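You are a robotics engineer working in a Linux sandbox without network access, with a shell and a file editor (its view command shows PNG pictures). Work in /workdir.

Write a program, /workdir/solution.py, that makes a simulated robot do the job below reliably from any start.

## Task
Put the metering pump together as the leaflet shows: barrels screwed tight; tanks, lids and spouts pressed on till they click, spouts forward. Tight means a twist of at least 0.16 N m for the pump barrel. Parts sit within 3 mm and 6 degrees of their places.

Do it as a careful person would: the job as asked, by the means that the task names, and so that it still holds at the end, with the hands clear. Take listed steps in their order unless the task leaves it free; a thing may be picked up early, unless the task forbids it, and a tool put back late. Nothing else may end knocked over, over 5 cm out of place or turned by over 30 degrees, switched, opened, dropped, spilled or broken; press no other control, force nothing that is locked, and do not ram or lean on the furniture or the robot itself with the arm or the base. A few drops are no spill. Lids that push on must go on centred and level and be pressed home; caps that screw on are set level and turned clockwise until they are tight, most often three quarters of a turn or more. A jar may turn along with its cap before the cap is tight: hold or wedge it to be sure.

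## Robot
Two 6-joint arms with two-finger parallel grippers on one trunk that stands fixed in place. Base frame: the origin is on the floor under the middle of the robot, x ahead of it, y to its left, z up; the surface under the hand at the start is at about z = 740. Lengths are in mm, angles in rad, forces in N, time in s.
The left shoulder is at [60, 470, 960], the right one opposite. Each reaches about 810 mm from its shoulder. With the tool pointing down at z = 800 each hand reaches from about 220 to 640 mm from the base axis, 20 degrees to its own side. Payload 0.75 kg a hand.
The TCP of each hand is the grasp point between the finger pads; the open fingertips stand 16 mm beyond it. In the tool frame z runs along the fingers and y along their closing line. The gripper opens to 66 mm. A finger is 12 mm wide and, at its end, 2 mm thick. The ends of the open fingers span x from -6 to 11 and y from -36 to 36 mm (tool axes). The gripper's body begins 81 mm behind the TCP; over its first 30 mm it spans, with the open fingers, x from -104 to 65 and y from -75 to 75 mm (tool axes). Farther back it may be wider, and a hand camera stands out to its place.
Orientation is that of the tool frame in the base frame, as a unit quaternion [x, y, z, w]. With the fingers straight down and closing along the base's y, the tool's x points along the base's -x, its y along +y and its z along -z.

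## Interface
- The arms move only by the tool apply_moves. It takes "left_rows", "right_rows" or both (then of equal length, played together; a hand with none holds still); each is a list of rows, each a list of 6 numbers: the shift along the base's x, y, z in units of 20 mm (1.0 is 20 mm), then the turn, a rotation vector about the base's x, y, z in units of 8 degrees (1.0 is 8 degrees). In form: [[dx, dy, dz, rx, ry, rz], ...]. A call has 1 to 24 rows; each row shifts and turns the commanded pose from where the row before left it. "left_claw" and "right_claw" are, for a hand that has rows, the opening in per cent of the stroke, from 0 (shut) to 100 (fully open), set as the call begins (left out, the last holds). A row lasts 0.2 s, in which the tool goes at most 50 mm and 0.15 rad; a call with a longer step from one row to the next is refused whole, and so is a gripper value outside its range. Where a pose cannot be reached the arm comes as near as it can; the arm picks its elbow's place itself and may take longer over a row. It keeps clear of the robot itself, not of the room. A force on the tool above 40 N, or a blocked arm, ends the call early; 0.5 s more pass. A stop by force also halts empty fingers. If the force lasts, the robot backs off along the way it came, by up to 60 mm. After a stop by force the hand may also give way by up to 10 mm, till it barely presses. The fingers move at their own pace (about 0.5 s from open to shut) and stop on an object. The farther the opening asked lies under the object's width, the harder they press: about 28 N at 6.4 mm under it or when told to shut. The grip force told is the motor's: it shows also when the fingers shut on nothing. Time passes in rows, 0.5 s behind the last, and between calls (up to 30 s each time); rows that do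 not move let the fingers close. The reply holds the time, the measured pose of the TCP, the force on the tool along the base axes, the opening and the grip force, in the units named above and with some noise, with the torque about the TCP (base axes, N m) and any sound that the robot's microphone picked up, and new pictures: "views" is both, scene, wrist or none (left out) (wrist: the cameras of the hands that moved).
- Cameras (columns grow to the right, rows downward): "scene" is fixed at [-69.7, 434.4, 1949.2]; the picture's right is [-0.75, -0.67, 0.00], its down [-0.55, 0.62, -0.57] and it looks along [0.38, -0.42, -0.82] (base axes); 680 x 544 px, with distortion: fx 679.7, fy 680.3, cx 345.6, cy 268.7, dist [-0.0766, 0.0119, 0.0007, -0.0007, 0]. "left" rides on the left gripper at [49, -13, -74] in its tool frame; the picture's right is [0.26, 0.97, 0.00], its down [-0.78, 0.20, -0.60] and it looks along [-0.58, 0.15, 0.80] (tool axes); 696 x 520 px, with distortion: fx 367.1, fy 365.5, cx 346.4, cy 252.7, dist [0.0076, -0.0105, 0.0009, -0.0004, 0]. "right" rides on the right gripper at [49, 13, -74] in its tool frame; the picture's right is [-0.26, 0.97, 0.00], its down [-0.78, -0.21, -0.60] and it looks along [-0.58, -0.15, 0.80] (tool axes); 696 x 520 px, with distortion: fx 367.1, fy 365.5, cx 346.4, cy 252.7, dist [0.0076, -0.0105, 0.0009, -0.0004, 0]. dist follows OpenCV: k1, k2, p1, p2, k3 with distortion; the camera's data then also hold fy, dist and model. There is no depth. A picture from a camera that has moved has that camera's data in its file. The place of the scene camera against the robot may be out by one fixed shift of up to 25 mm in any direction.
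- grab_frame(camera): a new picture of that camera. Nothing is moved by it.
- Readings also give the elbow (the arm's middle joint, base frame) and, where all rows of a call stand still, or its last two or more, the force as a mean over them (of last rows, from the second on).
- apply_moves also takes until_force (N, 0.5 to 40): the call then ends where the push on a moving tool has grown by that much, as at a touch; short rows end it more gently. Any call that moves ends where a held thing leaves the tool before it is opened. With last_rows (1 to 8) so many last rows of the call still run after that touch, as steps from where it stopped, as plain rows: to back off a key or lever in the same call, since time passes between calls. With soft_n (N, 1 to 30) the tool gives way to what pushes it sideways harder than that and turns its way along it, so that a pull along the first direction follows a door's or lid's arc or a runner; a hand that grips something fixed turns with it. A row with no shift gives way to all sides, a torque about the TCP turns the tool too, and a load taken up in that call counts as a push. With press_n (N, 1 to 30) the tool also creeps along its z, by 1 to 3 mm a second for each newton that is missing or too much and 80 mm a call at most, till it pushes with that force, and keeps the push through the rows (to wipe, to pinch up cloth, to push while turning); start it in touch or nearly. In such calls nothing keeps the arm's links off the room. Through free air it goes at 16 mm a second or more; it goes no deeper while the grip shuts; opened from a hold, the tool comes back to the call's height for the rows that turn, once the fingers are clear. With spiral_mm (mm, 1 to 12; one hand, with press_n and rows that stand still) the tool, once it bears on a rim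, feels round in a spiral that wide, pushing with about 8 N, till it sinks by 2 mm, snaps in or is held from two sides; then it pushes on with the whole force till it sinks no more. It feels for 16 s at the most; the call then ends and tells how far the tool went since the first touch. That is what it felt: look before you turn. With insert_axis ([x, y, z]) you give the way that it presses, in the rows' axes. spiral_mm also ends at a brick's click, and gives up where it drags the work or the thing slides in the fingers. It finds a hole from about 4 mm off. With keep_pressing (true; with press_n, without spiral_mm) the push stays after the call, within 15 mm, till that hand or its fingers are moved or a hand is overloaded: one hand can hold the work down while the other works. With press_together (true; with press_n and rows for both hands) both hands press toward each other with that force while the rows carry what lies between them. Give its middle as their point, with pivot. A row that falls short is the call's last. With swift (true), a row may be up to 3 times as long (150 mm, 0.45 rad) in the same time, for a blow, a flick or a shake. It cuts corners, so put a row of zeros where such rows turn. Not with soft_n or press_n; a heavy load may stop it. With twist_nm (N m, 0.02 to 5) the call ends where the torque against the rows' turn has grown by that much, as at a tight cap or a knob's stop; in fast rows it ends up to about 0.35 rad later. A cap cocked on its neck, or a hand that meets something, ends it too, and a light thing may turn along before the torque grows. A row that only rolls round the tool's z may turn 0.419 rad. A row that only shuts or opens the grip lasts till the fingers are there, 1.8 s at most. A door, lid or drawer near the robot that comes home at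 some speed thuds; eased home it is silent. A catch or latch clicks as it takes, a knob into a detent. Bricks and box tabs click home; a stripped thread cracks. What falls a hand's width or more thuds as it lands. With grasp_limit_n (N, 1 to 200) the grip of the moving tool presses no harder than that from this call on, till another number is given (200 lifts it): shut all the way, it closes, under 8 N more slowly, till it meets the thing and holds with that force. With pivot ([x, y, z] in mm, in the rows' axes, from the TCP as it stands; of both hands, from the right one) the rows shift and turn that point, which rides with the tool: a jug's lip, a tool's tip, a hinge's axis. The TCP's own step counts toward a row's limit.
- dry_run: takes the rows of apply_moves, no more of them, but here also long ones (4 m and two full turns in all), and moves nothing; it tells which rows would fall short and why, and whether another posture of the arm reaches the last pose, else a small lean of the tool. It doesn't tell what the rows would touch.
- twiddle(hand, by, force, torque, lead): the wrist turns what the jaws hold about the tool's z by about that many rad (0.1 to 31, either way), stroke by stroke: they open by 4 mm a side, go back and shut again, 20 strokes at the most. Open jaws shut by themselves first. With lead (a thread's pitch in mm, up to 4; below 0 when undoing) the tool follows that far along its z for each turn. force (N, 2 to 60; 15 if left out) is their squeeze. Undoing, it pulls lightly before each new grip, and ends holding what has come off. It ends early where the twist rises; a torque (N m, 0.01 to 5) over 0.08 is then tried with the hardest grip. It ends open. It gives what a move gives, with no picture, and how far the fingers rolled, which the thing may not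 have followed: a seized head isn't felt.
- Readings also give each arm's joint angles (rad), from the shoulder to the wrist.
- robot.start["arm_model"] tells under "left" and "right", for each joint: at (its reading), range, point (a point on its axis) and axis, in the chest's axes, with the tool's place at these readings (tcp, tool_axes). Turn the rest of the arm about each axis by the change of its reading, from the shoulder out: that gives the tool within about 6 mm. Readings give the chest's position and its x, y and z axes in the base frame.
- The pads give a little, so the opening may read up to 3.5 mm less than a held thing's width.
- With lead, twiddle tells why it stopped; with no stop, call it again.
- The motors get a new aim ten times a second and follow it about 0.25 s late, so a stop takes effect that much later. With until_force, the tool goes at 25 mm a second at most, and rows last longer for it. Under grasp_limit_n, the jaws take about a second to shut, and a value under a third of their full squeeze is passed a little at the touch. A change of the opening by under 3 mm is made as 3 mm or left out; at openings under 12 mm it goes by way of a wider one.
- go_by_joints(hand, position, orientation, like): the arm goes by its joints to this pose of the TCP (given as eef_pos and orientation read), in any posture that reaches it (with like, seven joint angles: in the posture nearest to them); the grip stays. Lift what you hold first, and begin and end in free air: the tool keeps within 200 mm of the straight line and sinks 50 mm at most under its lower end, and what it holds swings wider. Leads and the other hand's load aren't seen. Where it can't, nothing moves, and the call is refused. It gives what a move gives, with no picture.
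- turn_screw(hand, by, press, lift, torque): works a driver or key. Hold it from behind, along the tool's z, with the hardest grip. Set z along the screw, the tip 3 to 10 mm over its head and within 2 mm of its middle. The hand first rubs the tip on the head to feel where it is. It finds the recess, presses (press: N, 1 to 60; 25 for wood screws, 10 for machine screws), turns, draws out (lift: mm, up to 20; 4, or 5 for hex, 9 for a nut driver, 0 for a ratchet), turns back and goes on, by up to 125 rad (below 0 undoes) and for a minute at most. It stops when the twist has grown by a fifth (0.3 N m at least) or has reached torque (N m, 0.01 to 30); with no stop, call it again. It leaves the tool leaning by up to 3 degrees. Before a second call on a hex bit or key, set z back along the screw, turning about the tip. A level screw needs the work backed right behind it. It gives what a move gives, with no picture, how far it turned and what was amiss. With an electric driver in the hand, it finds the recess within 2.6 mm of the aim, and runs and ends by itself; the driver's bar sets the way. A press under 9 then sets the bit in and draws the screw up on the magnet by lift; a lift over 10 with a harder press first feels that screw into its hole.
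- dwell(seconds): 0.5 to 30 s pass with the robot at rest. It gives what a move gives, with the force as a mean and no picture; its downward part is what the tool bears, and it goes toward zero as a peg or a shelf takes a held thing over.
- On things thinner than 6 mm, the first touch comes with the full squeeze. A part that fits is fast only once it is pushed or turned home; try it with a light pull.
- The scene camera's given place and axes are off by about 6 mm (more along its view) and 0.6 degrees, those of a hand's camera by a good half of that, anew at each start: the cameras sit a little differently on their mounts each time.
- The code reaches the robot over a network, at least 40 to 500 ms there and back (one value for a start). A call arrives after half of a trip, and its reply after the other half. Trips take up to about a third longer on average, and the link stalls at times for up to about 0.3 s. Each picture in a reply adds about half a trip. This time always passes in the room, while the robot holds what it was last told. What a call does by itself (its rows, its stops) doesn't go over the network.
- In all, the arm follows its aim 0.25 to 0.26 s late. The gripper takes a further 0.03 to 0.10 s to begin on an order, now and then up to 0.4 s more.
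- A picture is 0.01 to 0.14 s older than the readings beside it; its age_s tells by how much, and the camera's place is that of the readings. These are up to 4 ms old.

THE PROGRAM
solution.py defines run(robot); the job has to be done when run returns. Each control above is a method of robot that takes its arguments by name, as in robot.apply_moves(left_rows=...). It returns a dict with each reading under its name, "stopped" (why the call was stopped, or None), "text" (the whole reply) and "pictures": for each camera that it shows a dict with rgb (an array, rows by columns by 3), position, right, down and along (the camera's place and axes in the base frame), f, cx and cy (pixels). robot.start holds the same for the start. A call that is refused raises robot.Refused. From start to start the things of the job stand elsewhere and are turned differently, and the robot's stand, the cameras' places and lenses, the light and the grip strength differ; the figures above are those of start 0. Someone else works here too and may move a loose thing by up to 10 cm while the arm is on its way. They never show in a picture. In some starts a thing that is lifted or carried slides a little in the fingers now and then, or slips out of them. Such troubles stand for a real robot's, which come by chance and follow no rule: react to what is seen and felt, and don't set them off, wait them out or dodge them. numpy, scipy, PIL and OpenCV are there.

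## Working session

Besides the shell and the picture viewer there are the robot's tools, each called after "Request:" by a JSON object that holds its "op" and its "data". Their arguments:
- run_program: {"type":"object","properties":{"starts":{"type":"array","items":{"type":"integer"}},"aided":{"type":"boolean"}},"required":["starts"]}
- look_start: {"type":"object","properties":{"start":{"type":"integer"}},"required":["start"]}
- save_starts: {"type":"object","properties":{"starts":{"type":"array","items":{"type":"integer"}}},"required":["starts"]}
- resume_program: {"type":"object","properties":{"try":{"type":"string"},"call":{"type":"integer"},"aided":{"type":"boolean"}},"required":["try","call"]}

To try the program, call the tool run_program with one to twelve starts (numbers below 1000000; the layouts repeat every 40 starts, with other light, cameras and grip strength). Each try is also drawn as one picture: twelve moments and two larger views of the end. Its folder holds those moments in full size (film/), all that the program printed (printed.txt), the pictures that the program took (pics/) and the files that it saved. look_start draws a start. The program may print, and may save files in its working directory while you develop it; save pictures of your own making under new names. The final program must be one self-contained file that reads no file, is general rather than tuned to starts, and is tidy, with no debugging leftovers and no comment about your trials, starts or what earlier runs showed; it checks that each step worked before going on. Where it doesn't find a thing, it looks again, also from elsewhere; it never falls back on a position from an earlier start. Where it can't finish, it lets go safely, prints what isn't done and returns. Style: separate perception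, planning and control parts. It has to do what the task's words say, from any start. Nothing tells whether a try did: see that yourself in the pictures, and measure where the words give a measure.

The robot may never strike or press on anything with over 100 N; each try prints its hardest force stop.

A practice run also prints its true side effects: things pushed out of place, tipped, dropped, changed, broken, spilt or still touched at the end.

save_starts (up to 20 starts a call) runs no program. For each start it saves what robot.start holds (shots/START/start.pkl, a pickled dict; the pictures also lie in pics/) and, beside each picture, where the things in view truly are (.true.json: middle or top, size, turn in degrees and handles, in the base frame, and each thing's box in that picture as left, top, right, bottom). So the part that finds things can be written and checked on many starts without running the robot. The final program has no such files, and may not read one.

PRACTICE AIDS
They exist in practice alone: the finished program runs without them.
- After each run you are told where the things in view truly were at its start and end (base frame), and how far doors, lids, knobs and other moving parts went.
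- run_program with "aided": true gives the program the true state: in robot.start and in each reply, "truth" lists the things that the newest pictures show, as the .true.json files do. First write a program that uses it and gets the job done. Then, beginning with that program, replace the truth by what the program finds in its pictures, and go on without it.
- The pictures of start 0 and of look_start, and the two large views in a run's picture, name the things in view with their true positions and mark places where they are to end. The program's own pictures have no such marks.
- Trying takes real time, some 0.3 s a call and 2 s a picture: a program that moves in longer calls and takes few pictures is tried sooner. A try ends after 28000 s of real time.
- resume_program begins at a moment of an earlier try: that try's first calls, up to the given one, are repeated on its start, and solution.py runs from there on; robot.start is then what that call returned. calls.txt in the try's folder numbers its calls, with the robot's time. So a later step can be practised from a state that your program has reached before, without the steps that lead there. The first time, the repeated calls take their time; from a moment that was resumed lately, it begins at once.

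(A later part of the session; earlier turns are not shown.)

View /tmp/m.png

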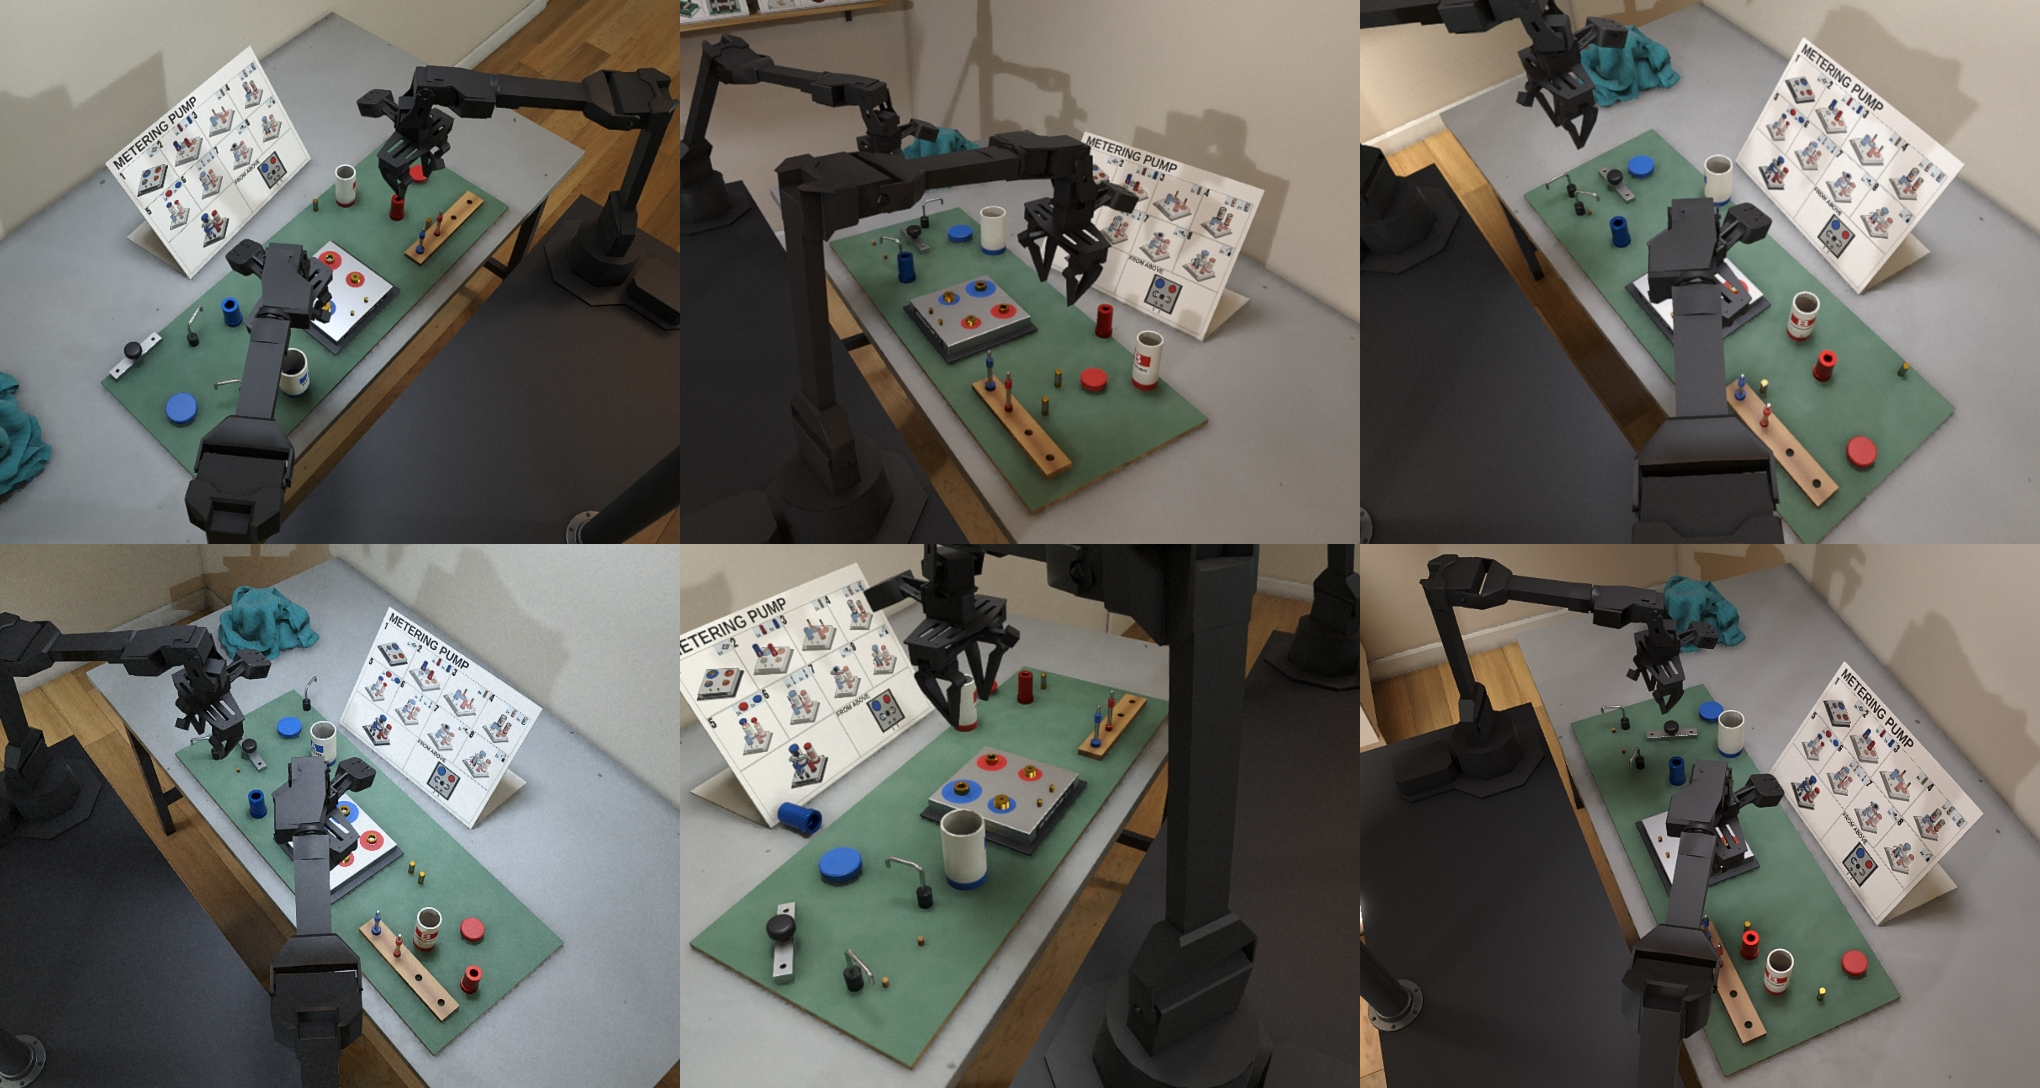

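```bash
cd /workdir; cat > /tmp/l.py <<'E'
import json,pickle,numpy as np,cv2
for s in range(40):
    T=json.load(open(f'shots/{s}/pics/000_scene.true.json'))['things']
    for t in T:
        if t['tilt']>0 or (t['foot_top_z'][0]!=750 and 'green' not in t['name']):
            print(s,t)
    if len(T)!=15: print(s,[t['name'] for t in T])
E
python3 /tmp/l.py
```

```text
4 {'name': 'pump barrel', 'centre': [686.0, 292.0, 757.0], 'size': [37.0, 35.0, 58.0], 'yaw': 85.0, 'tilt': 92, 'foot_top_z': [733.0, 781.0], 'box': [98, 258, 142, 290]}
4 {'name': 'tank lid', 'centre': [649.0, -199.0, 756.0], 'size': [46.0, 46.0, 19.0], 'yaw': 131.0, 'tilt': 27, 'foot_top_z': [733.0, 779.0], 'box': [295, 136, 318, 151]}
5 {'name': 'pump leaflet', 'centre': [714.0, 63.0, 873.0], 'size': [420.0, 193.0, 265.0], 'yaw': -88.0, 'tilt': 0, 'foot_top_z': [740.0, 1005.0], 'box': [409, 117, 623, 382]}
5 ['strainer', 'piston', 'strainer', 'piston', 'yoke', 'resin tank', 'tank lid', 'pump barrel', 'spout', 'hardener tank', 'tank lid', 'pump barrel', 'spout', 'pump base', 'green carrying board', 'pump leaflet']
6 {'name': 'strainer', 'centre': [709.0, -261.0, 746.0], 'size': [12.0, 12.0, 34.0], 'yaw': 91.0, 'tilt': 90, 'foot_top_z': [739.0, 753.0], 'box': [301, 203, 316, 212]}
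8 ['strainer', 'piston', 'strainer', 'piston', 'yoke', 'resin tank', 'tank lid', 'pump barrel', 'spout', 'hardener tank', 'tank lid', 'pump barrel', 'spout']
10 {'name': 'hardener tank', 'centre': [718.0, -420.0, 762.0], 'size': [44.0, 44.0, 95.0], 'yaw': 93.0, 'tilt': 90, 'foot_top_z': [731.0, 793.0], 'box': [447, 300, 483, 334]}
10 {'name': 'pump barrel', 'centre': [680.0, -267.0, 755.0], 'size': [33.0, 31.0, 58.0], 'yaw': -85.0, 'tilt': 92, 'foot_top_z': [734.0, 777.0], 'box': [399, 285, 422, 305]}
11 {'name': 'pump barrel', 'centre': [684.0, -371.0, 755.0], 'size': [33.0, 31.0, 58.0], 'yaw': 98.0, 'tilt': 92, 'foot_top_z': [732.0, 778.0], 'box': [289, 83, 321, 108]}
13 {'name': 'pump barrel', 'centre': [688.0, -195.0, 755.0], 'size': [33.0, 31.0, 58.0], 'yaw': -92.0, 'tilt': 91, 'foot_top_z': [732.0, 778.0], 'box': [480, 345, 522, 374]}
17 {'name': 'pump leaflet', 'centre': [727.0, -72.0, 873.0], 'size': [420.0, 193.0, 265.0], 'yaw': -95.0, 'tilt': 0, 'foot_top_z': [740.0, 1005.0], 'box': [316, 126, 471, 286]}
17 ['strainer', 'piston', 'strainer', 'piston', 'yoke', 'resin tank', 'tank lid', 'pump barrel', 'spout', 'hardener tank', 'tank lid', 'pump barrel', 'spout', 'pump base', 'green carrying board', 'pump leaflet']
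18 {'name': 'pump leaflet', 'centre': [800.0, -182.0, 873.0], 'size': [420.0, 193.0, 265.0], 'yaw': -79.0, 'tilt': 0, 'foot_top_z': [740.0, 1005.0], 'box': [76, 2, 288, 260]}
18 ['strainer', 'piston', 'strainer', 'piston', 'yoke', 'resin tank', 'tank lid', 'pump barrel', 'spout', 'hardener tank', 'tank lid', 'pump barrel', 'spout', 'pump base', 'green carrying board', 'pump leaflet']
22 ['strainer', 'piston', 'strainer', 'piston', 'yoke', 'resin tank', 'tank lid', 'pump barrel', 'spout', 'hardener tank', 'tank lid', 'pump barrel', 'spout', 'pump base']
23 {'name': 'strainer', 'centre': [705.0, -204.0, 757.0], 'size': [12.0, 12.0, 34.0], 'yaw': -145.0, 'tilt': 0, 'foot_top_z': [740.0, 774.0], 'box': [322, 196, 328, 211]}
26 {'name': 'pump barrel', 'centre': [690.0, 288.0, 757.0], 'size': [37.0, 35.0, 58.0], 'yaw': 89.0, 'tilt': 91, 'foot_top_z': [731.0, 783.0], 'box': [377, 188, 406, 211]}
30 {'name': 'strainer', 'centre': [702.0, -192.0, 757.0], 'size': [12.0, 12.0, 34.0], 'yaw': -42.0, 'tilt': 0, 'foot_top_z': [740.0, 774.0], 'box': [276, 155, 282, 168]}
38 {'name': 'strainer', 'centre': [647.0, -315.0, 757.0], 'size': [12.0, 12.0, 34.0], 'yaw': -63.0, 'tilt': 0, 'foot_top_z': [740.0, 774.0], 'box': [462, 370, 471, 385]}
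38 {'name': 'pump barrel', 'centre': [689.0, -334.0, 755.0], 'size': [33.0, 31.0, 58.0], 'yaw': -95.0, 'tilt': 91, 'foot_top_z': [732.0, 778.0], 'box': [472, 366, 508, 391]}
```

Request:
{"op": "look_start", "data": {"start": 4}}

```text
t: 0.0
left_eef_pos: [405.4, 241.8, 1003.0]
left_orientation: [0.001, 1.0, 0.003, -0.005]
left_wrist_force: [-0.3, -0.1, 0.0]
left_wrist_torque: [0.01, 0.02, 0.01]
left_gripper_width: 65.9
left_finger_force: 0.0
left_joint angles: [0.583, 0.202, 0.0, 1.499, 0.0, 1.452, 0.581]
left_elbow: [159.0, 405.2, 1242.0]
right_eef_pos: [334.3, -116.9, 1047.2]
right_orientation: [-0.001, 1.0, -0.004, -0.005]
right_wrist_force: [0.5, -0.2, 0.0]
right_wrist_torque: [-0.01, -0.01, 0.0]
right_gripper_width: 65.9
right_finger_force: 0.1
right_joint angles: [0.909, 0.319, 0.0, 1.182, 0.002, 1.655, 0.908]
right_elbow: [152.0, -351.1, 1226.0]
chest position: [-0.0, -0.0, 960.1]
chest axes: [[1.0, 0.0, 0.0], [0.0, 1.0, 0.0], [0.0, 0.0, 1.0]]
pictures: runs/003_start4/pics/000_scene.png, runs/003_start4/pics/000_right.png, runs/003_start4/pics/000_left.png
```

View /workdir/runs/003_start4/pics/000_scene.png

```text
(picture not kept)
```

View /tmp/m2.png

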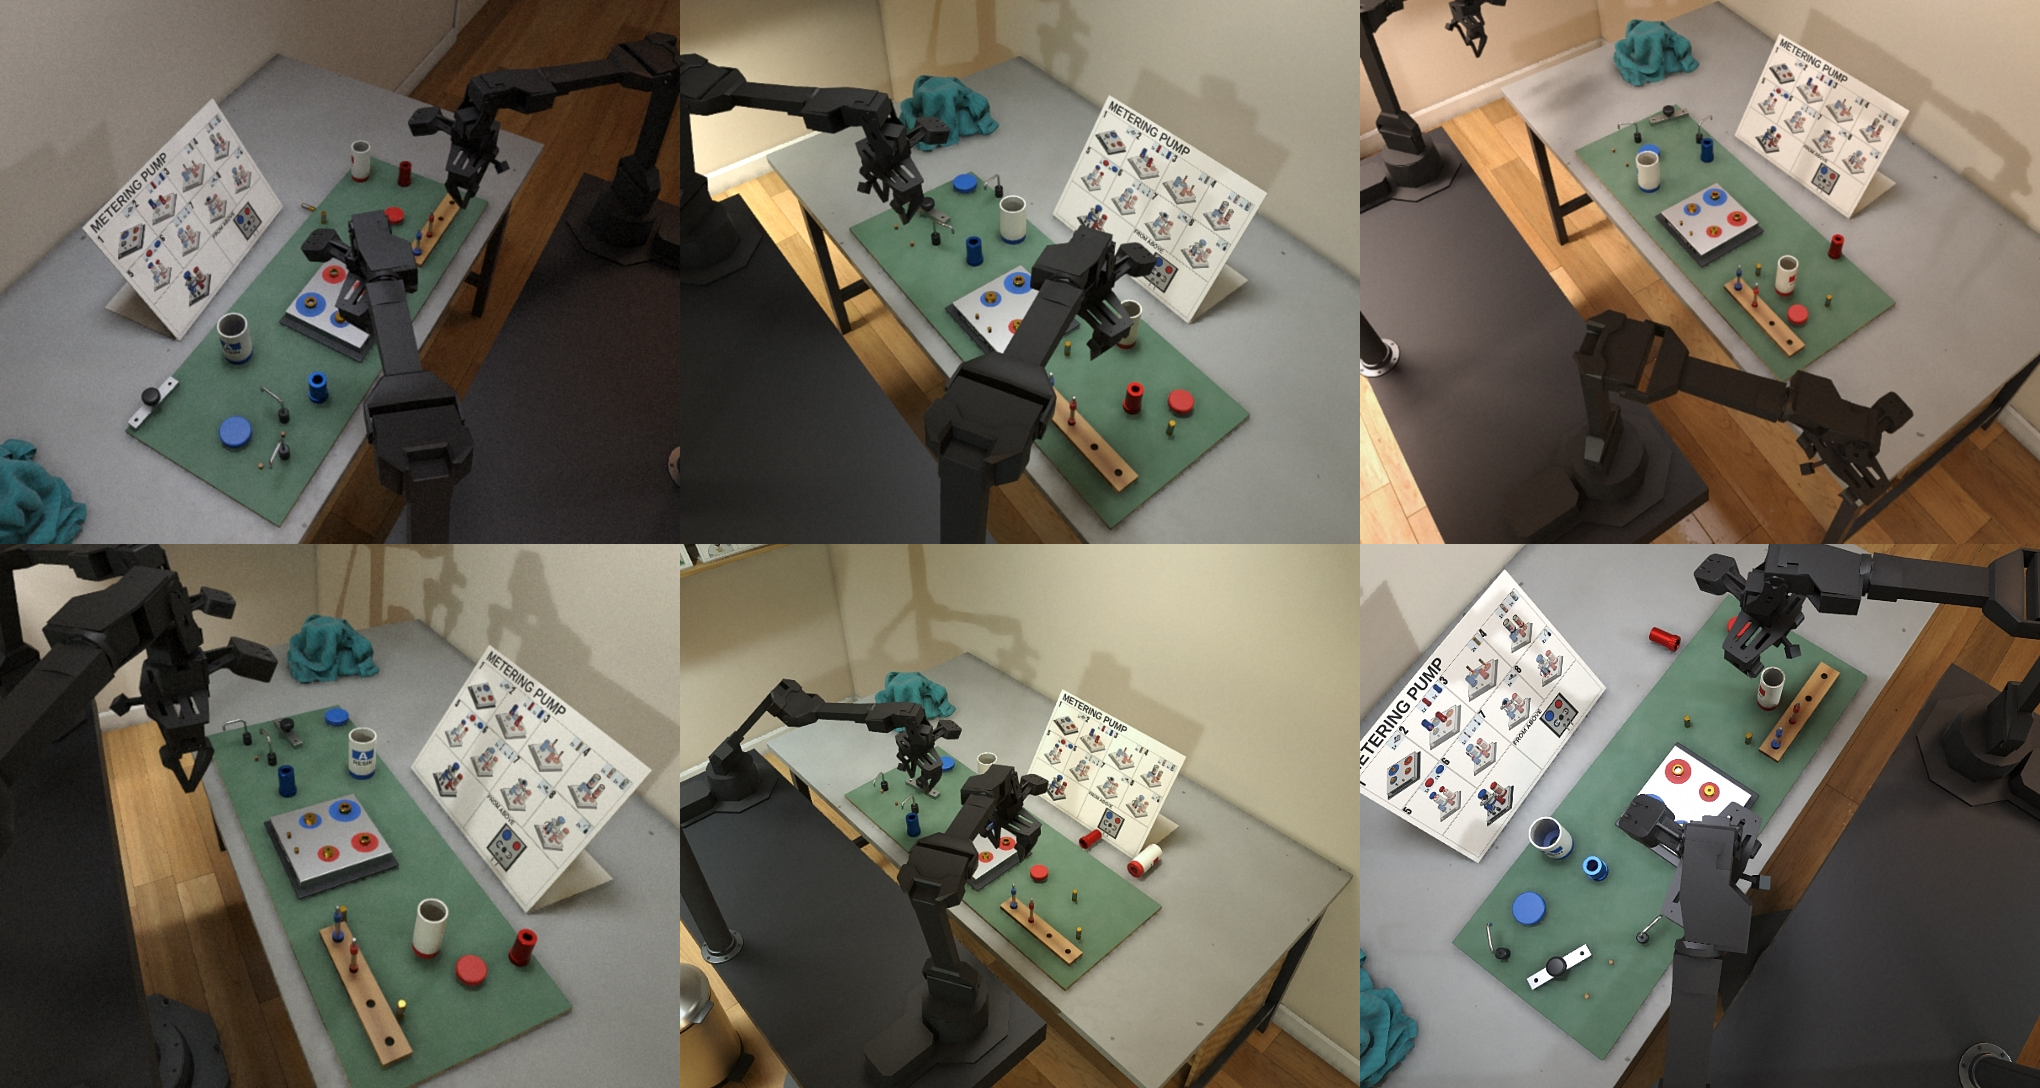

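```bash
mkdir -p /workdir/dev; cd /workdir; cat > dev/exp1.py <<'E'
import numpy as np, pickle
from scipy.spatial.transform import Rotation as Rot
np.set_printoptions(precision=2,suppress=True,linewidth=200)
DOWN=np.diag([-1.,1,-1])
def run(robot):
    print([m for m in dir(robot) if not m.startswith('_')])
    st=robot.start
    print(st.keys())
    cmd={h:[np.array(st[h+'_eef_pos']),Rot.from_quat(st[h+'_orientation']).as_matrix()] for h in('left','right')}
    def go(h,p,R,**kw):
        p=np.array(p,float)
        dp=p-cmd[h][0]; rv=Rot.from_matrix(R@cmd[h][1].T).as_rotvec()
        n=int(max(1,np.ceil(np.linalg.norm(dp)/30),np.ceil(np.linalg.norm(rv)/0.12)))
        rows=[list(dp/n/20)+list(np.degrees(rv)/n/8)]*n
        r=robot.apply_moves(**{h+'_rows':rows},**kw)
        cmd[h]=[p,R]
        print('GO',h,p,n,'err',np.array(r[h+'_eef_pos'])-p,np.degrees(Rot.from_matrix(Rot.from_quat(r[h+'_orientation']).as_matrix()@R.T).as_rotvec()),r['stopped'])
        print(r['text'])
        return r
    ry=lambda a:Rot.from_euler('y',a,degrees=True).as_matrix()
    rz=lambda a:Rot.from_euler('z',a,degrees=True).as_matrix()
    go('right',[330,-330,1000],DOWN)
    for y,z in((200,1000),(60,1000),(-60,1000),(-60,940),(60,940),(170,940)):
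        r=go('left',[560 if z>950 else 540,y-20,z],ry(-25)@DOWN,views='wrist')
    print(r.keys())
    r=robot.dwell(seconds=2);print(r['text'])
    r=robot.dry_run(left_rows=[[10,0,0,0,0,0]]*3);print(r)
    r=robot.grab_frame(camera='left');print(r.keys(),r['text'])
E
cp dev/exp1.py solution.py
```

```text
(no output)
```

Request:
{"op": "run_program", "data": {"starts": [5], "aided": true}}

```text
start 5: the program ran to its end; ended at 15 s after 10 calls; force stops 0; side effects: none; picture: runs/004_start5/film.png
truly, at the start (base frame, mm): strainer middle [395.0, -67.0, 767.0], turned -76.0 degrees; piston middle [320.0, -50.0, 795.0], turned 90.0 degrees; strainer middle [457.0, -234.0, 767.0], turned -53.0 degrees; piston middle [320.0, -110.0, 795.0], turned 90.0 degrees; yoke middle [452.0, 451.0, 770.0], turned -19.0 degrees; resin tank middle [559.0, 363.0, 797.0], turned -156.0 degrees; tank lid middle [563.0, 480.0, 759.0], turned -4.0 degrees; pump barrel middle [416.0, 327.0, 779.0], turned 138.0 degrees; spout middle [346.0, 531.0, 785.0], turned -113.0 degrees; hardener tank middle [399.0, -179.0, 797.0], turned -55.0 degrees; tank lid middle [542.0, -205.0, 759.0], turned -85.0 degrees; pump barrel middle [382.0, -105.0, 779.0], turned -4.0 degrees; spout middle [341.0, 380.0, 785.0], turned -40.0 degrees; pump base middle [385.0, 150.0, 770.0], turned -90.0 degrees; green carrying board middle [420.0, 150.0, 751.0], turned -90.0 degrees; pump leaflet middle [714.0, 63.0, 873.0], turned -88.0 degrees
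truly, at the end (base frame, mm): strainer middle [395.0, -67.0, 767.0], turned -76.0 degrees; piston middle [320.0, -50.0, 795.0], turned 90.0 degrees; piston middle [320.0, -110.0, 795.0], turned 90.0 degrees; yoke middle [452.0, 451.0, 770.0], turned -19.0 degrees; resin tank middle [559.0, 363.0, 797.0], turned -156.0 degrees; tank lid middle [563.0, 480.0, 759.0], turned -4.0 degrees; pump barrel middle [416.0, 327.0, 779.0], turned 138.0 degrees; spout middle [346.0, 531.0, 785.0], turned -113.0 degrees; hardener tank middle [399.0, -179.0, 797.0], turned -55.0 degrees; tank lid middle [542.0, -205.0, 759.0], turned -85.0 degrees; pump barrel middle [382.0, -105.0, 779.0], turned -4.0 degrees; spout middle [341.0, 380.0, 785.0], turned -40.0 degrees; pump base middle [385.0, 150.0, 770.0], turned -90.0 degrees; green carrying board middle [420.0, 150.0, 751.0], turned -90.0 degrees; pump leaflet middle [714.0, 63.0, 873.0], turned -88.0 degrees
se from here)', 'left hand would fall short': 'row 1, 2, 3 (row 1: the arm is stretched; short by 29.0 mm and 0.0 rad; no clear posture reaches the last pose from here)', 'truth': [{'name': 'strainer', 'centre': [395.0, -67.0, 767.0], 'size': [12.0, 12.0, 34.0], 'yaw': -76.0, 'tilt': 0, 'foot_top_z': [750.0, 784.0]}, {'name': 'piston', 'centre': [320.0, -50.0, 795.0], 'size': [18.0, 18.0, 91.0], 'yaw': 90.0, 'tilt': 0, 'foot_top_z': [750.0, 841.0]}, {'name': 'strainer', 'centre': [457.0, -234.0, 767.0], 'size': [12.0, 12.0, 34.0], 'yaw': -53.0, 'tilt': 0, 'foot_top_z': [750.0, 784.0]}, {'name': 'piston', 'centre': [320.0, -110.0, 795.0], 'size': [13.0, 13.0, 91.0], 'yaw': 90.0, 'tilt': 0, 'foot_top_z': [750.0, 841.0]}, {'name': 'yoke', 'centre': [452.0, 451.0, 770.0], 'size': [116.0, 34.0, 40.0], 'yaw': -19.0, 'tilt': 0, 'foot_top_z':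 [750.0, 790.0]}, {'name': 'resin tank', 'centre': [559.0, 363.0, 797.0], 'size': [56.0, 56.0, 95.0], 'yaw': -156.0, 'tilt': 0, 'foot_top_z': [750.0, 845.0]}, {'name': 'tank lid', 'centre': [563.0, 480.0, 759.0], 'size': [58.0, 58.0, 19.0], 'yaw': -4.0, 'tilt': 0, 'foot_top_z': [750.0, 769.0]}, {'name': 'pump barrel', 'centre': [416.0, 327.0, 779.0], 'size': [37.0, 35.0, 58.0], 'yaw': 138.0, 'tilt': 0, 'foot_top_z': [750.0, 808.0]}, {'name': 'spout', 'centre': [346.0, 531.0, 785.0], 'size': [20.0, 62.0, 70.0], 'yaw': -113.0, 'tilt': 0, 'foot_top_z': [750.0, 820.0]}, {'name': 'hardener tank', 'centre': [399.0, -179.0, 797.0], 'size': [44.0, 44.0, 95.0], 'yaw': -55.0, 'tilt': 0, 'foot_top_z': [750.0, 845.0]}, {'name': 'tank lid', 'centre': [542.0, -205.0, 759.0], 'size': [46.0, 46.0, 19.0], 'yaw': -85.0, 'tilt': 0, 'foot_top_z': [750.0, 769.0]}, {'name': 'pump barrel', 'centre': [382.0, -105.0, 779.0], 'size': [33.0, 31.0, 58.0], 'yaw': -4.0, 'tilt': 0, 'foot_top_z': [750.0, 808.0]}, {'name': 'spout', 'centre': [341.0, 380.0, 785.0], 'size': [20.0, 62.0, 70.0], 'yaw': -40.0, 'tilt': 0, 'foot_top_z': [750.0, 820.0]}, {'name': 'pump base', 'centre': [385.0, 150.0, 770.0], 'size': [200.0, 190.0, 41.0], 'yaw': -90.0, 'tilt': 0, 'foot_top_z': [750.0, 791.0]}, {'name': 'green carrying board', 'centre': [420.0, 150.0, 751.0], 'size': [880.0, 340.0, 22.0], 'yaw': -90.0, 'tilt': 0, 'foot_top_z': [740.0, 762.0]}, {'name': 'pump leaflet', 'centre': [714.0, 63.0, 873.0], 'size': [420.0, 193.0, 265.0], 'yaw': -88.0, 'tilt': 0, 'foot_top_z': [740.0, 1005.0]}], 'pictures': {}}
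dict_keys(['stopped', 'text', 'taken', 'truth', 'pictures']) taken
```

```bash
cd /workdir; ls -R runs/004_start5; cut -c1-300 runs/004_start5/printed.txt | head -150; cat runs/004_start5/calls.txt | cut -c1-200
```

```text
runs/004_start5:
calls.txt
film
film.png
pics
printed.txt
solution.py

runs/004_start5/film:
00_0s.png
01_0s.png
02_5s.png
03_5s.png
04_5s.png
05_5s.png
06_10s.png
07_10s.png
08_10s.png
09_10s.png
10_15s.png
11_15s.png

runs/004_start5/pics:
000_left.json
000_left.png
000_right.json
000_right.png
000_scene.json
000_scene.png
002_left.json
002_left.png
004_left.json
004_left.png
005_left.json
005_left.png
006_left.json
006_left.png
007_left.json
007_left.png
009_left.json
009_left.png
012_left.json
012_left.png
['Refused', 'start']
dict_keys(['stopped', 'text', 't', 'left_eef_pos', 'left_orientation', 'left_wrist_force', 'left_wrist_torque', 'left_gripper_width', 'left_finger_force', 'left_joint angles', 'left_elbow', 'right_eef_pos', 'right_orientation', 'right_wrist_force', 'right_wrist_torque', 'right_gripper_width', 'right
GO right [ 330. -330. 1000.] 11 err [2.2 3.  4.6] [ 0.46  0.46 -0.11] None
t: 2.8
left_eef_pos: [390.4, 332.3, 1000.7]
left_orientation: [0.001, 1.0, 0.003, -0.005]
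left_wrist_force: [-0.3, 0.1, 0.0]
left_wrist_torque: [0.03, -0.04, 0.0]
left_gripper_width: 66.0
left_finger_force: 0.1
left_joint angles: [0.396, 0.023, 0.0, 1.744, 0.0, 1.388, 0.394]
left_elbow: [121.0, 444.2, 1259.0]
right_eef_pos: [332.2, -327.0, 1004.6]
right_orientation: [0.001, 1.0, 0.004, -0.004]
right_wrist_force: [7.6, 4.3, 0.9]
right_wrist_torque: [0.04, -0.13, -0.03]
right_gripper_width: 66.0
right_finger_force: 0.0
right_joint angles: [0.478, -0.15, 0.0, 1.925, 0.01, 1.368, 0.476]
right_elbow: [73.2, -463.0, 1266.1]
right joints allow a turn about the tool's z of: [2.443, -3.491]
chest position: [0.0, 0.1, 960.1]
chest axes: [[1.0, 0.0, 0.0], [0.0, 1.0, 0.0], [0.0, 0.0, 1.0]]
GO left [ 560.  180. 1000.] 8 err [-3.1  3.  -4. ] [ 0.14  0.65 -0.09] None
t: 5.1
left_eef_pos: [556.9, 183.0, 996.0]
left_orientation: [0.001, 0.978, 0.001, 0.211]
left_wrist_force: [-11.0, 8.6, -3.5]
left_wrist_torque: [0.05, 0.19, -0.01]
left_gripper_width: 66.0
left_finger_force: 0.1
left_joint angles: [0.606, 0.534, 0.0, 1.07, -0.255, 1.194, 0.654]
left_elbow: [228.1, 354.1, 1188.1]
right_eef_pos: [331.3, -328.4, 1004.2]
right_orientation: [0.002, 1.0, 0.004, -0.004]
right_wrist_force: [6.9, 4.7, -0.1]
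right_wrist_torque: [-0.04, -0.12, -0.01]
right_gripper_width: 66.0
right_finger_force: 0.0
right_joint angles: [0.475, -0.152, 0.0, 1.929, 0.01, 1.368, 0.475]
right_elbow: [72.1, -463.9, 1266.0]
left joints allow a turn about the tool's z of: [3.665, -2.269]
chest position: [0.0, 0.1, 960.1]
chest axes: [[1.0, 0.0, 0.0], [0.0, 1.0, 0.0], [0.0, 0.0, 1.0]]
GO left [ 560.   40. 1000.] 5 err [-1.4 46.8 -8.4] [ 0.25  0.63 -0.06] None
t: 6.7
left_eef_pos: [558.6, 86.8, 991.6]
left_orientation: [0.001, 0.977, 0.002, 0.211]
left_wrist_force: [-7.4, 8.3, -2.5]
left_wrist_torque: [-0.14, -0.05, -0.05]
left_gripper_width: 66.0
left_finger_force: 0.2
left_joint angles: [0.745, 0.963, 0.0, 0.297, -0.286, 1.562, 0.7]
left_elbow: [266.0, 280.1, 1082.0]
left hand out of reach, approached as far as the arm can: row 4 (row 4: the arm is stretched; short by 17.0 mm and 0.0 rad)
right_eef_pos: [331.1, -328.6, 1004.0]
right_orientation: [0.002, 1.0, 0.004, -0.004]
right_wrist_force: [7.3, 2.3, 1.3]
right_wrist_torque: [-0.04, -0.08, -0.04]
right_gripper_width: 66.0
right_finger_force: 0.0
right_joint angles: [0.475, -0.152, 0.0, 1.93, 0.01, 1.368, 0.475]
right_elbow: [72.1, -463.9, 1266.0]
left joints allow a turn about the tool's z of: [3.665, -2.269]
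chest position: [0.0, 0.1, 960.1]
chest axes: [[1.0, 0.0, 0.0], [0.0, 1.0, 0.0], [0.0, 0.0, 1.0]]
GO left [ 560.  -80. 1000.] 4 err [ -1.2 165.3  -6. ] [0.   0.18 0.  ] None
t: 7.6
left_eef_pos: [558.8, 85.3, 994.0]
left_orientation: [0.0, 0.977, 0.0, 0.215]
left_wrist_force: [-6.2, 5.8, -1.0]
left_wrist_torque: [-0.18, -0.07, -0.05]
left_gripper_width: 66.0
left_finger_force: 0.1
left_joint angles: [0.747, 0.976, 0.0, 0.267, -0.288, 1.573, 0.698]
left_elbow: [267.1, 279.1, 1079.0]
left hand out of reach, approached as far as the arm can: row 1 (row 1: the arm is stretched; short by 30.0 mm and 0.0 rad)
right_eef_pos: [330.9, -328.7, 1004.0]
right_orientation: [0.002, 1.0, 0.004, -0.004]
right_wrist_force: [6.7, 3.4, 1.1]
right_wrist_torque: [0.01, -0.1, 0.0]
right_gripper_width: 66.0
right_finger_force: 0.1
right_joint angles: [0.475, -0.154, 0.0, 1.93, 0.01, 1.368, 0.475]
right_elbow: [72.1, -463.9, 1266.0]
left joints allow a turn about the tool's z of: [3.665, -2.269]
chest position: [0.0, 0.1, 960.1]
chest axes: [[1.0, 0.0, 0.0], [0.0, 1.0, 0.0], [0.0, 0.0, 1.0]]
GO left [540. -80. 940.] 3 err [ -1.6 166.1 -26. ] [ 1.44  1.57 -0.15] None
t: 8.9
left_eef_pos: [538.4, 86.1, 914.0]
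left_orientation: [0.004, 0.979, 0.012, 0.203]
left_wrist_force: [15.3, -15.2, 0.4]
left_wrist_torque: [0.06, 0.13, 0.06]
left_gripper_width: 66.0
left_finger_force: 0.0
left_joint angles: [0.771, 0.808, 0.0, 0.853, -0.316, 1.213, 0.834]
left_elbow: [244.9, 290.1, 1124.0]
right_eef_pos: [330.8, -328.8, 1004.0]
right_orientation: [0.002, 1.0, 0.004, -0.004]
right_wrist_force: [5.4, 3.3, 0.4]
right_wrist_torque: [0.01, -0.09, -0.02]
right_gripper_width: 66.0
right_finger_force: 0.1
right_joint angles: [0.475, -0.154, 0.0, 1.932, 0.01, 1.368, 0.475]
right_elbow: [72.1, -463.9, 1266.0]
left joints allow a turn about the tool's z of: [3.84, -2.094]
chest position: [0.0, 0.1, 960.1]
chest axes: [[1.0, 0.0, 0.0], [0.0, 1.0, 0.0], [0.0, 0.0, 1.0]]
GO left [540.  40. 940.] 4 err [ -2.6 164.4 -19.6] [ 0.97  1.46 -0.14] None
t: 10.5
left_eef_pos: [537.4, 204.4, 920.4]
left_orientation: [0.003, 0.979, 0.008, 0.204]
left_wrist_force: [11.7, -7.5, -0.7]
left_wrist_torque: [0.08, 0.09, 0.04]
left_gripper_width: 66.0
left_finger_force: 0.0
left_joint angles: [0.593, 0.492, 0.0, 1.391, -0.295, 0.939, 0.726]
left_elbow: [221.1, 361.0, 1195.9]
right_eef_pos: [330.7, -328.6, 1004.1]
right_orientation: [0.002, 1.0, 0.004, -0.004]
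right_wrist_force: [6.6, 3.1, -0.3]
right_wrist_torque: [-0.02, -0.11, -0.02]
right_gripper_width: 66.0
right_finger_force: 0.0
right_joint angles: [0.475, -0.154, 0.0, 1.932, 0.01, 1.368, 0.475]
right_elbow: [71.2, -464.1, 1265.9]
left joints allow a turn about the tool's z of: [3.665, -2.269]
chest position: [0.0, 0.1, 960.1]
chest axes: [[1.0, 0.0, 0.0], [0.0, 1.0, 0.0], [0.0, 0.0, 1.0]]
GO left [540. 150. 940.] 4 err [ -2.5 163.6 -15.5] [ 0.25  1.46 -0.06] None
t: 12.0
left_eef_pos: [537.5, 313.6, 924.5]
left_orientation: [0.001, 0.979, 0.002, 0.204]
left_wrist_force: [11.2, -4.4, -0.4]
left_wrist_torque: [0.08, 0.17, 0.04]
left_gripper_width: 66.0
left_finger_force: 0.0
left_joint angles: [0.377, 0.323, 0.0, 1.651, -0.211, 0.794, 0.492]
left_elbow: [201.0, 413.8, 1225.9]
right_eef_pos: [330.5, -328.7, 1004.1]
right_orientation: [0.002, 1.0, 0.004, -0.004]
right_wrist_force: [5.1, 2.9, -0.7]
right_wrist_torque: [-0.02, -0.12, 0.02]
right_gripper_width: 66.0
right_finger_force: 0.1
right_joint angles: [0.473, -0.154, 0.0, 1.932, 0.01, 1.368, 0.475]
right_elbow: [71.2, -464.1, 1265.9]
left joints allow a turn about the tool's z of: [3.491, -2.443]
chest position: [0.0, 0.1, 960.1]
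1 2.8 s apply_moves
2 5.1 s apply_moves
3 6.7 s apply_moves
4 7.6 s apply_moves
5 8.9 s apply_moves
6 10.5 s apply_moves
7 12.0 s apply_moves
8 14.7 s dwell
9 14.9 s dry_run
10 15.0 s grab_frame
```

```bash
cd /workdir; python3 -c "
import cv2,numpy as np
ims=[cv2.rotate(cv2.imread(f'runs/004_start5/pics/{n}_left.png'),cv2.ROTATE_180) for n in ('002','004','006','007')]
cv2.imwrite('/tmp/m.png',np.vstack([np.hstack(ims[:2]),np.hstack(ims[2:])]))"
```

```text
(no output)
```

View /tmp/m.png

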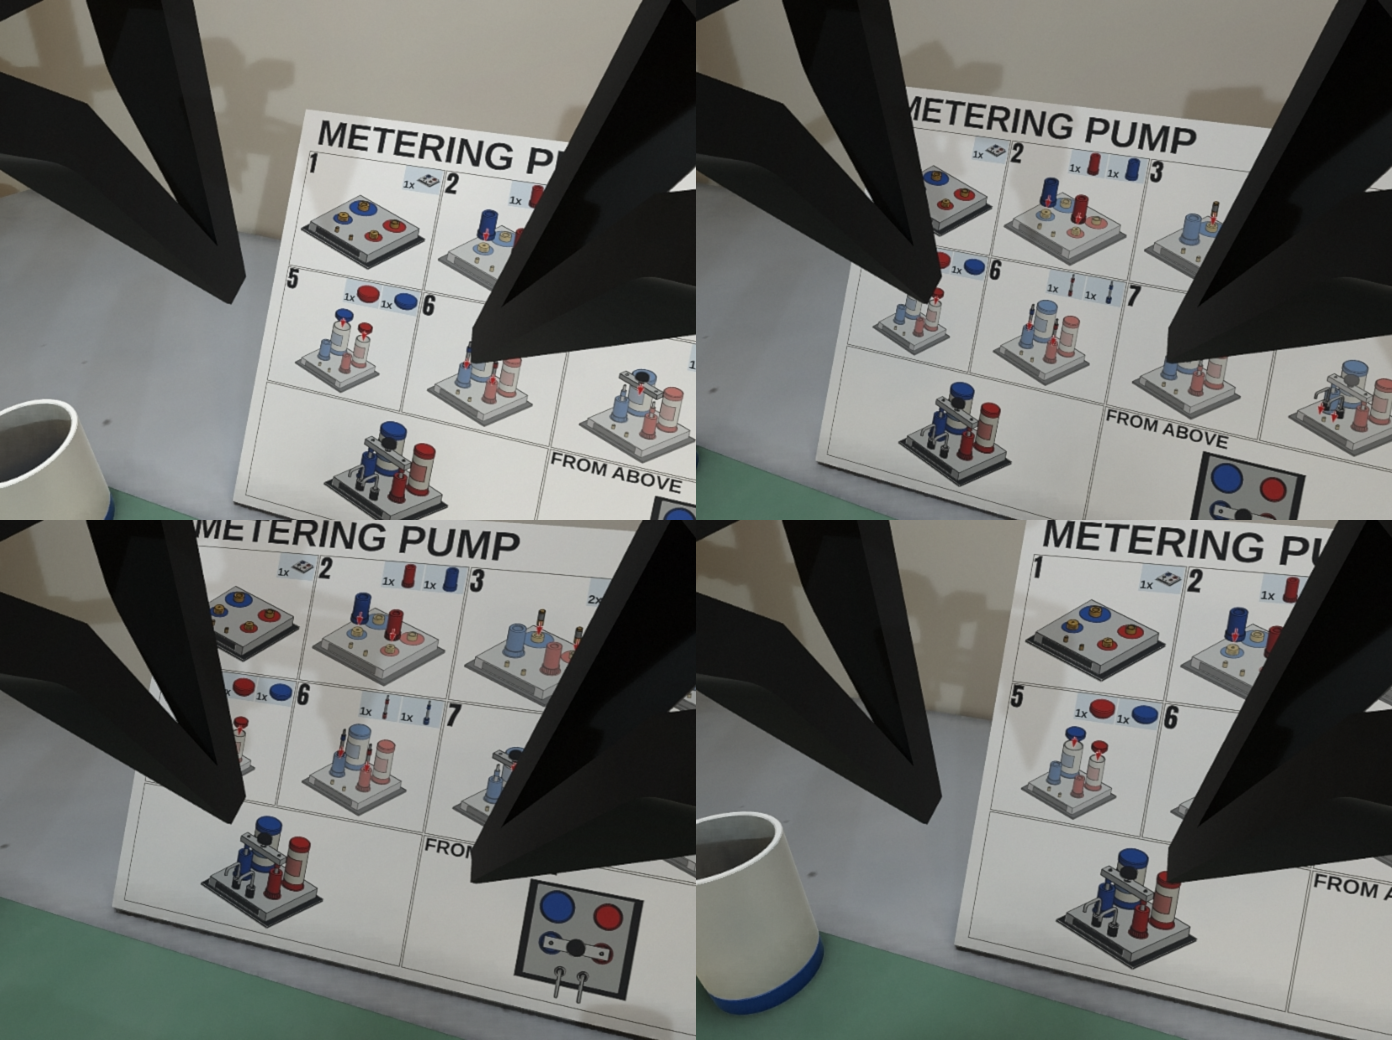

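```bash
cd /workdir; cat > dev/kin0.py <<'E'
import numpy as np, pickle, time, os
from scipy.spatial.transform import Rotation as Rot
np.set_printoptions(precision=2,suppress=True,linewidth=200)
def rot(axis,a):
    return Rot.from_rotvec(np.asarray(axis,float)*a).as_matrix()
X,Y,Z=np.eye(3)
def Rx(a): c,s=np.cos(a),np.sin(a); return np.array([[1,0,0],[0,c,-s],[0,s,c]])
def Ry(a): c,s=np.cos(a),np.sin(a); return np.array([[c,0,s],[0,1,0],[-s,0,c]])
def Rz(a): c,s=np.cos(a),np.sin(a); return np.array([[c,-s,0],[s,c,0],[0,0,1]])
def logR(R): return Rot.from_matrix(R).as_rotvec()
def expR(v): return Rot.from_rotvec(v).as_matrix()
DOWN=np.diag([-1.,1,-1])
rad=np.radians
def tool(az,pitch,roll=0):
    return Rz(rad(az))@Ry(-rad(pitch))@DOWN@Rz(rad(roll))
SH={'left':np.array([60,470,960.]),'right':np.array([60,-470,960.])}
L1,L2,L3,A1=305.8,300.,199.7,0.196
def fk(h,q):
    "q: azimuth, shoulder, elbow, forearm roll, wrist pitch, wrist roll (right-handed)"
    R=Rz(q[0])@Ry(q[1]); e=SH[h]+R@Ry(A1)@Z*L1
    R=R@Ry(q[2]); w=e+R@Z*L2
    R=R@Rz(q[3])@Ry(q[4])@Rz(q[5])
    return w+R@Z*L3,R
def ik(h,p,R):
    w=p-R@Z*L3-SH[h]; az=np.arctan2(w[1],w[0]); r=np.hypot(w[0],w[1]); d=np.linalg.norm(w)
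    c=(d*d-L1*L1-L2*L2)/(2*L1*L2)
    if c>0.998: return None
    b=np.arccos(c); q1=np.arctan2(r,w[2])-np.arctan2(L2*np.sin(b),L1+L2*np.cos(b))-A1; q2=b+A1
    M=(Rz(az)@Ry(q1+q2)).T@R
    return np.array([az,q1,q2,np.arctan2(M[1,2],M[0,2]),np.arccos(M[2,2]),np.arctan2(M[2,1],-M[2,0])])
def joints(h,r):
    j=np.array(r[h+'_joint angles'])[[0,1,3,4,5,6]]
    return j*([-1,1,1,-1,1,-1] if h=='left' else 1)
CAM={'left':(np.array([49,-13,-74.]),np.array([[0.26,0.97,0],[-0.78,0.20,-0.60],[-0.58,0.15,0.80]]).T),
     'right':(np.array([49,13,-74.]),np.array([[-0.26,0.97,0],[-0.78,-0.21,-0.60],[-0.58,-0.15,0.80]]).T)}
class Bot:
    def __init__(s,robot):
        s.robot=robot; s.r=robot.start; s.log=[]
        s.cmd={h:s.pose(h) for h in SH}
    def pose(s,h,r=None):
        r=r or s.r
        return [np.array(r[h+'_eef_pos']),Rot.from_quat(r[h+'_orientation']).as_matrix()]
    def rec(s,r,tag):
        d={k:v for k,v in r.items() if k!='pictures'}; d['tag']=tag; d['cmd']={h:[np.array(x) for x in s.cmd[h]] for h in SH}
        d['pics']={c:{k:v for k,v in p.items() if k!='rgb'} for c,p in r.get('pictures',{}).items()}
        import cv2
        for c,p in r.get('pictures',{}).items():
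            n=f'i{len(s.log):03d}_{c}.png'; cv2.imwrite(n,p['rgb'][:,:,::-1]); d['pics'][c]['file']=n
        s.log.append(d)
    def save(s): pickle.dump(s.log,open('log.pkl','wb'))
    def go(s,h,p,R,step=30,tag='',still=0,**kw):
        p=np.array(p,float)
        if ik(h,p,R) is None: print('unreachable',h,p,tag); return None
        dp=p-s.cmd[h][0]; rv=logR(R@s.cmd[h][1].T)
        n=int(max(1,np.ceil(np.linalg.norm(dp)/step),np.ceil(np.linalg.norm(rv)/0.13)))
        rows=[list(dp/n/20)+list(np.degrees(rv)/n/8)]*n+[[0]*6]*still
        while len(rows)>24:
            s.robot.apply_moves(**{h+'_rows':rows[:20]}); rows=rows[20:]
        s.r=r=s.robot.apply_moves(**{h+'_rows':rows},**kw)
        s.cmd[h]=[p,R]; s.rec(r,tag)
        pm,Rm=s.pose(h)
        print('GO',tag,h,p,n,'t',r['t'],'err',pm-p,np.degrees(logR(Rm@R.T)),'F',r[h+'_wrist_force'],r['stopped'],[l for l in r['text'].split('\n') if 'reach' in l or 'sound' in l or 'short' in l])
        return r
    def look(s,h,target,az,pitch,roll,dist,pix=(0,-0.2),**kw):
        "puts target at normalised picture coordinates pix"
        R=tool(az,pitch,roll); c,Rc=CAM[h]; d=Rc@np.array([pix[0],pix[1],1.]); d/=np.linalg.norm(d)
        p=np.array(target)-R@(c+d*dist)
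        return s.go(h,p,R,views='wrist',still=2,**kw)
if __name__=='__main__':
    for k in (0,5,8,22,33):
        st=pickle.load(open(f'shots/{k}/start.pkl','rb'))
        for h in SH:
            m=st['arm_model'][h]; q=np.array(m['at'])[[0,1,3,4,5,6]]*([-1,1,1,-1,1,-1] if h=='left' else 1)
            p,R=fk(h,q); print(k,h,m['point'][1],p-[0,0,960]-m['tcp'],np.degrees(logR(R@np.array(m['tool_axes']))),ik(h,p,R)-q,m['range'][1],m['range'][3:])
            pic=st['pictures'][h]; pm,Rm=np.array(st[h+'_eef_pos']),Rot.from_quat(st[h+'_orientation']).as_matrix()
            print('   ',Rm.T@(pic['position']-pm),np.round(Rm.T@pic['right'],3).tolist(),np.round(Rm.T@pic['along'],3).tolist(),pic['f'],pic['cx'],pic['cy'],pic['rgb'].shape,pic['dist'])
E
python3 dev/kin0.py
```

```text
0 left [60.0, 470.0, 0.0] [-0.1   0.01 -0.06] [-0.01  0.05 -0.04] [-0. -0.  0. -0. -0. -0.] [-1.81514, 1.22173] [[0.03491, 3.10669], [-3.05433, 3.05433], [-1.8326, 2.19911], [-3.05433, 3.05433]]
    [ 48.79 -13.21 -73.12] [0.255, 0.967, -0.001] [-0.578, 0.153, 0.801] 367.1 346.4 252.7 (520, 696, 3) [ 0.01 -0.01  0.   -0.    0.  ]
0 right [60.0, -470.0, 0.0] [-0.07  0.02  0.02] [-0.    0.04  0.04] [ 0. -0.  0.  0.  0.  0.] [-1.81514, 1.22173] [[0.03491, 3.10669], [-3.05433, 3.05433], [-1.8326, 2.19911], [-3.05433, 3.05433]]
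    [ 49.37  12.51 -73.71] [-0.258, 0.966, 0.002] [-0.576, -0.156, 0.803] 367.1 346.4 252.7 (520, 696, 3) [ 0.01 -0.01  0.   -0.    0.  ]
5 left [60.0, 470.0, 0.0] [-0.12 -0.01 -0.07] [-0.    0.05 -0.05] [ 0.  0.  0.  0. -0. -0.] [-1.81514, 1.22173] [[0.03491, 3.10669], [-3.05433, 3.05433], [-1.8326, 2.19911], [-3.05433, 3.05433]]
    [ 48.11 -12.95 -73.4 ] [0.257, 0.966, 0.001] [-0.576, 0.153, 0.803] 367.1 346.4 252.7 (520, 696, 3) [ 0.01 -0.01  0.   -0.    0.  ]
5 right [60.0, -470.0, 0.0] [-0.06 -0.02 -0.02] [0.01 0.05 0.04] [ 0. -0.  0. -0. -0.  0.] [-1.81514, 1.22173] [[0.03491, 3.10669], [-3.05433, 3.05433], [-1.8326, 2.19911], [-3.05433, 3.05433]]
    [ 47.66  12.76 -73.71] [-0.256, 0.967, 0.0] [-0.576, -0.153, 0.803] 367.1 346.4 252.7 (520, 696, 3) [ 0.01 -0.01  0.   -0.    0.  ]
8 left [60.0, 470.0, 0.0] [-0.1  -0.01 -0.11] [-0.01  0.05 -0.04] [-0.  0.  0. -0. -0.  0.] [-1.81514, 1.22173] [[0.03491, 3.10669], [-3.05433, 3.05433], [-1.8326, 2.19911], [-3.05433, 3.05433]]
    [ 48.33 -12.48 -73.35] [0.256, 0.967, 0.002] [-0.578, 0.152, 0.802] 367.1 346.4 252.7 (520, 696, 3) [ 0.01 -0.01  0.   -0.    0.  ]
8 right [60.0, -470.0, 0.0] [-0.08 -0.04  0.01] [-0.    0.04  0.05] [-0.  0.  0.  0. -0. -0.] [-1.81514, 1.22173] [[0.03491, 3.10669], [-3.05433, 3.05433], [-1.8326, 2.19911], [-3.05433, 3.05433]]
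    [ 47.64  12.54 -73.89] [-0.256, 0.967, 0.0] [-0.577, -0.153, 0.802] 367.1 346.4 252.7 (520, 696, 3) [ 0.01 -0.01  0.   -0.    0.  ]
22 left [60.0, 470.0, 0.0] [-0.06 -0.03  0.02] [ 0.    0.04 -0.05] [ 0.  0. -0.  0.  0.  0.] [-1.81514, 1.22173] [[0.03491, 3.10669], [-3.05433, 3.05433], [-1.8326, 2.19911], [-3.05433, 3.05433]]
    [ 49.15 -13.54 -73.19] [0.256, 0.967, 0.001] [-0.577, 0.153, 0.802] 367.1 346.4 252.7 (520, 696, 3) [ 0.01 -0.01  0.   -0.    0.  ]
22 right [60.0, -470.0, 0.0] [-0.07 -0.04  0.02] [-0.    0.05  0.04] [-0.  0.  0.  0.  0. -0.] [-1.81514, 1.22173] [[0.03491, 3.10669], [-3.05433, 3.05433], [-1.8326, 2.19911], [-3.05433, 3.05433]]
    [ 49.22  12.11 -73.9 ] [-0.256, 0.967, 0.0] [-0.577, -0.153, 0.803] 367.1 346.4 252.7 (520, 696, 3) [ 0.01 -0.01  0.   -0.    0.  ]
33 left [60.0, 470.0, 0.0] [-0.06  0.   -0.09] [ 0.01  0.05 -0.05] [-0. -0.  0.  0.  0.  0.] [-1.81514, 1.22173] [[0.03491, 3.10669], [-3.05433, 3.05433], [-1.8326, 2.19911], [-3.05433, 3.05433]]
    [ 48.31 -13.26 -73.2 ] [0.258, 0.966, -0.002] [-0.576, 0.156, 0.803] 367.1 346.4 252.7 (520, 696, 3) [ 0.01 -0.01  0.   -0.    0.  ]
33 right [60.0, -470.0, 0.0] [-0.1   0.04 -0.05] [-0.01  0.05  0.05] [ 0.  0. -0.  0.  0.  0.] [-1.81514, 1.22173] [[0.03491, 3.10669], [-3.05433, 3.05433], [-1.8326, 2.19911], [-3.05433, 3.05433]]
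    [ 47.29  12.65 -73.65] [-0.256, 0.967, 0.001] [-0.575, -0.153, 0.804] 367.1 346.4 252.7 (520, 696, 3) [ 0.01 -0.01  0.   -0.    0.  ]
```

```bash
cd /workdir; cat > dev/exp2.py <<'E'
def run(robot):
    print(os.getcwd(),os.cpu_count(),os.path.exists('/workdir/dev'))
    b=Bot(robot); b.rec(robot.start,'start')
    T=robot.start['truth']
    base=[t for t in T if t['name']=='pump base'][0]['centre']
    def azim(h,p): return np.degrees(np.arctan2(p[1]-SH[h][1],p[0]-60))
    def home(h): b.go(h,[300,330 if h=='left' else -330,1020],DOWN)
    home('left');home('right')
    for h in ('right','left'):
        for t in T:
            c=np.array(t['centre'])
            if t['name'] in('pump base','green carrying board','pump leaflet'): continue
            if (c[1]>base[1])!=(h=='left'): continue
            az=azim(h,c)
            b.look(h,c,az,10,0,190,tag=t['name'],pix=(0,-0.15))
        az=azim(h,base)
        for pitch,d in((0,300),(-20,250),(-30,180),(15,200)):
            b.look(h,base,az,pitch,0,d,tag='base',pix=(0,-0.25))
        home(h)
    b.save()
E
cat dev/kin0.py dev/exp2.py | sed "s/^if __name__.*/if 0:/" > solution.py
```

```text
(no output)
```

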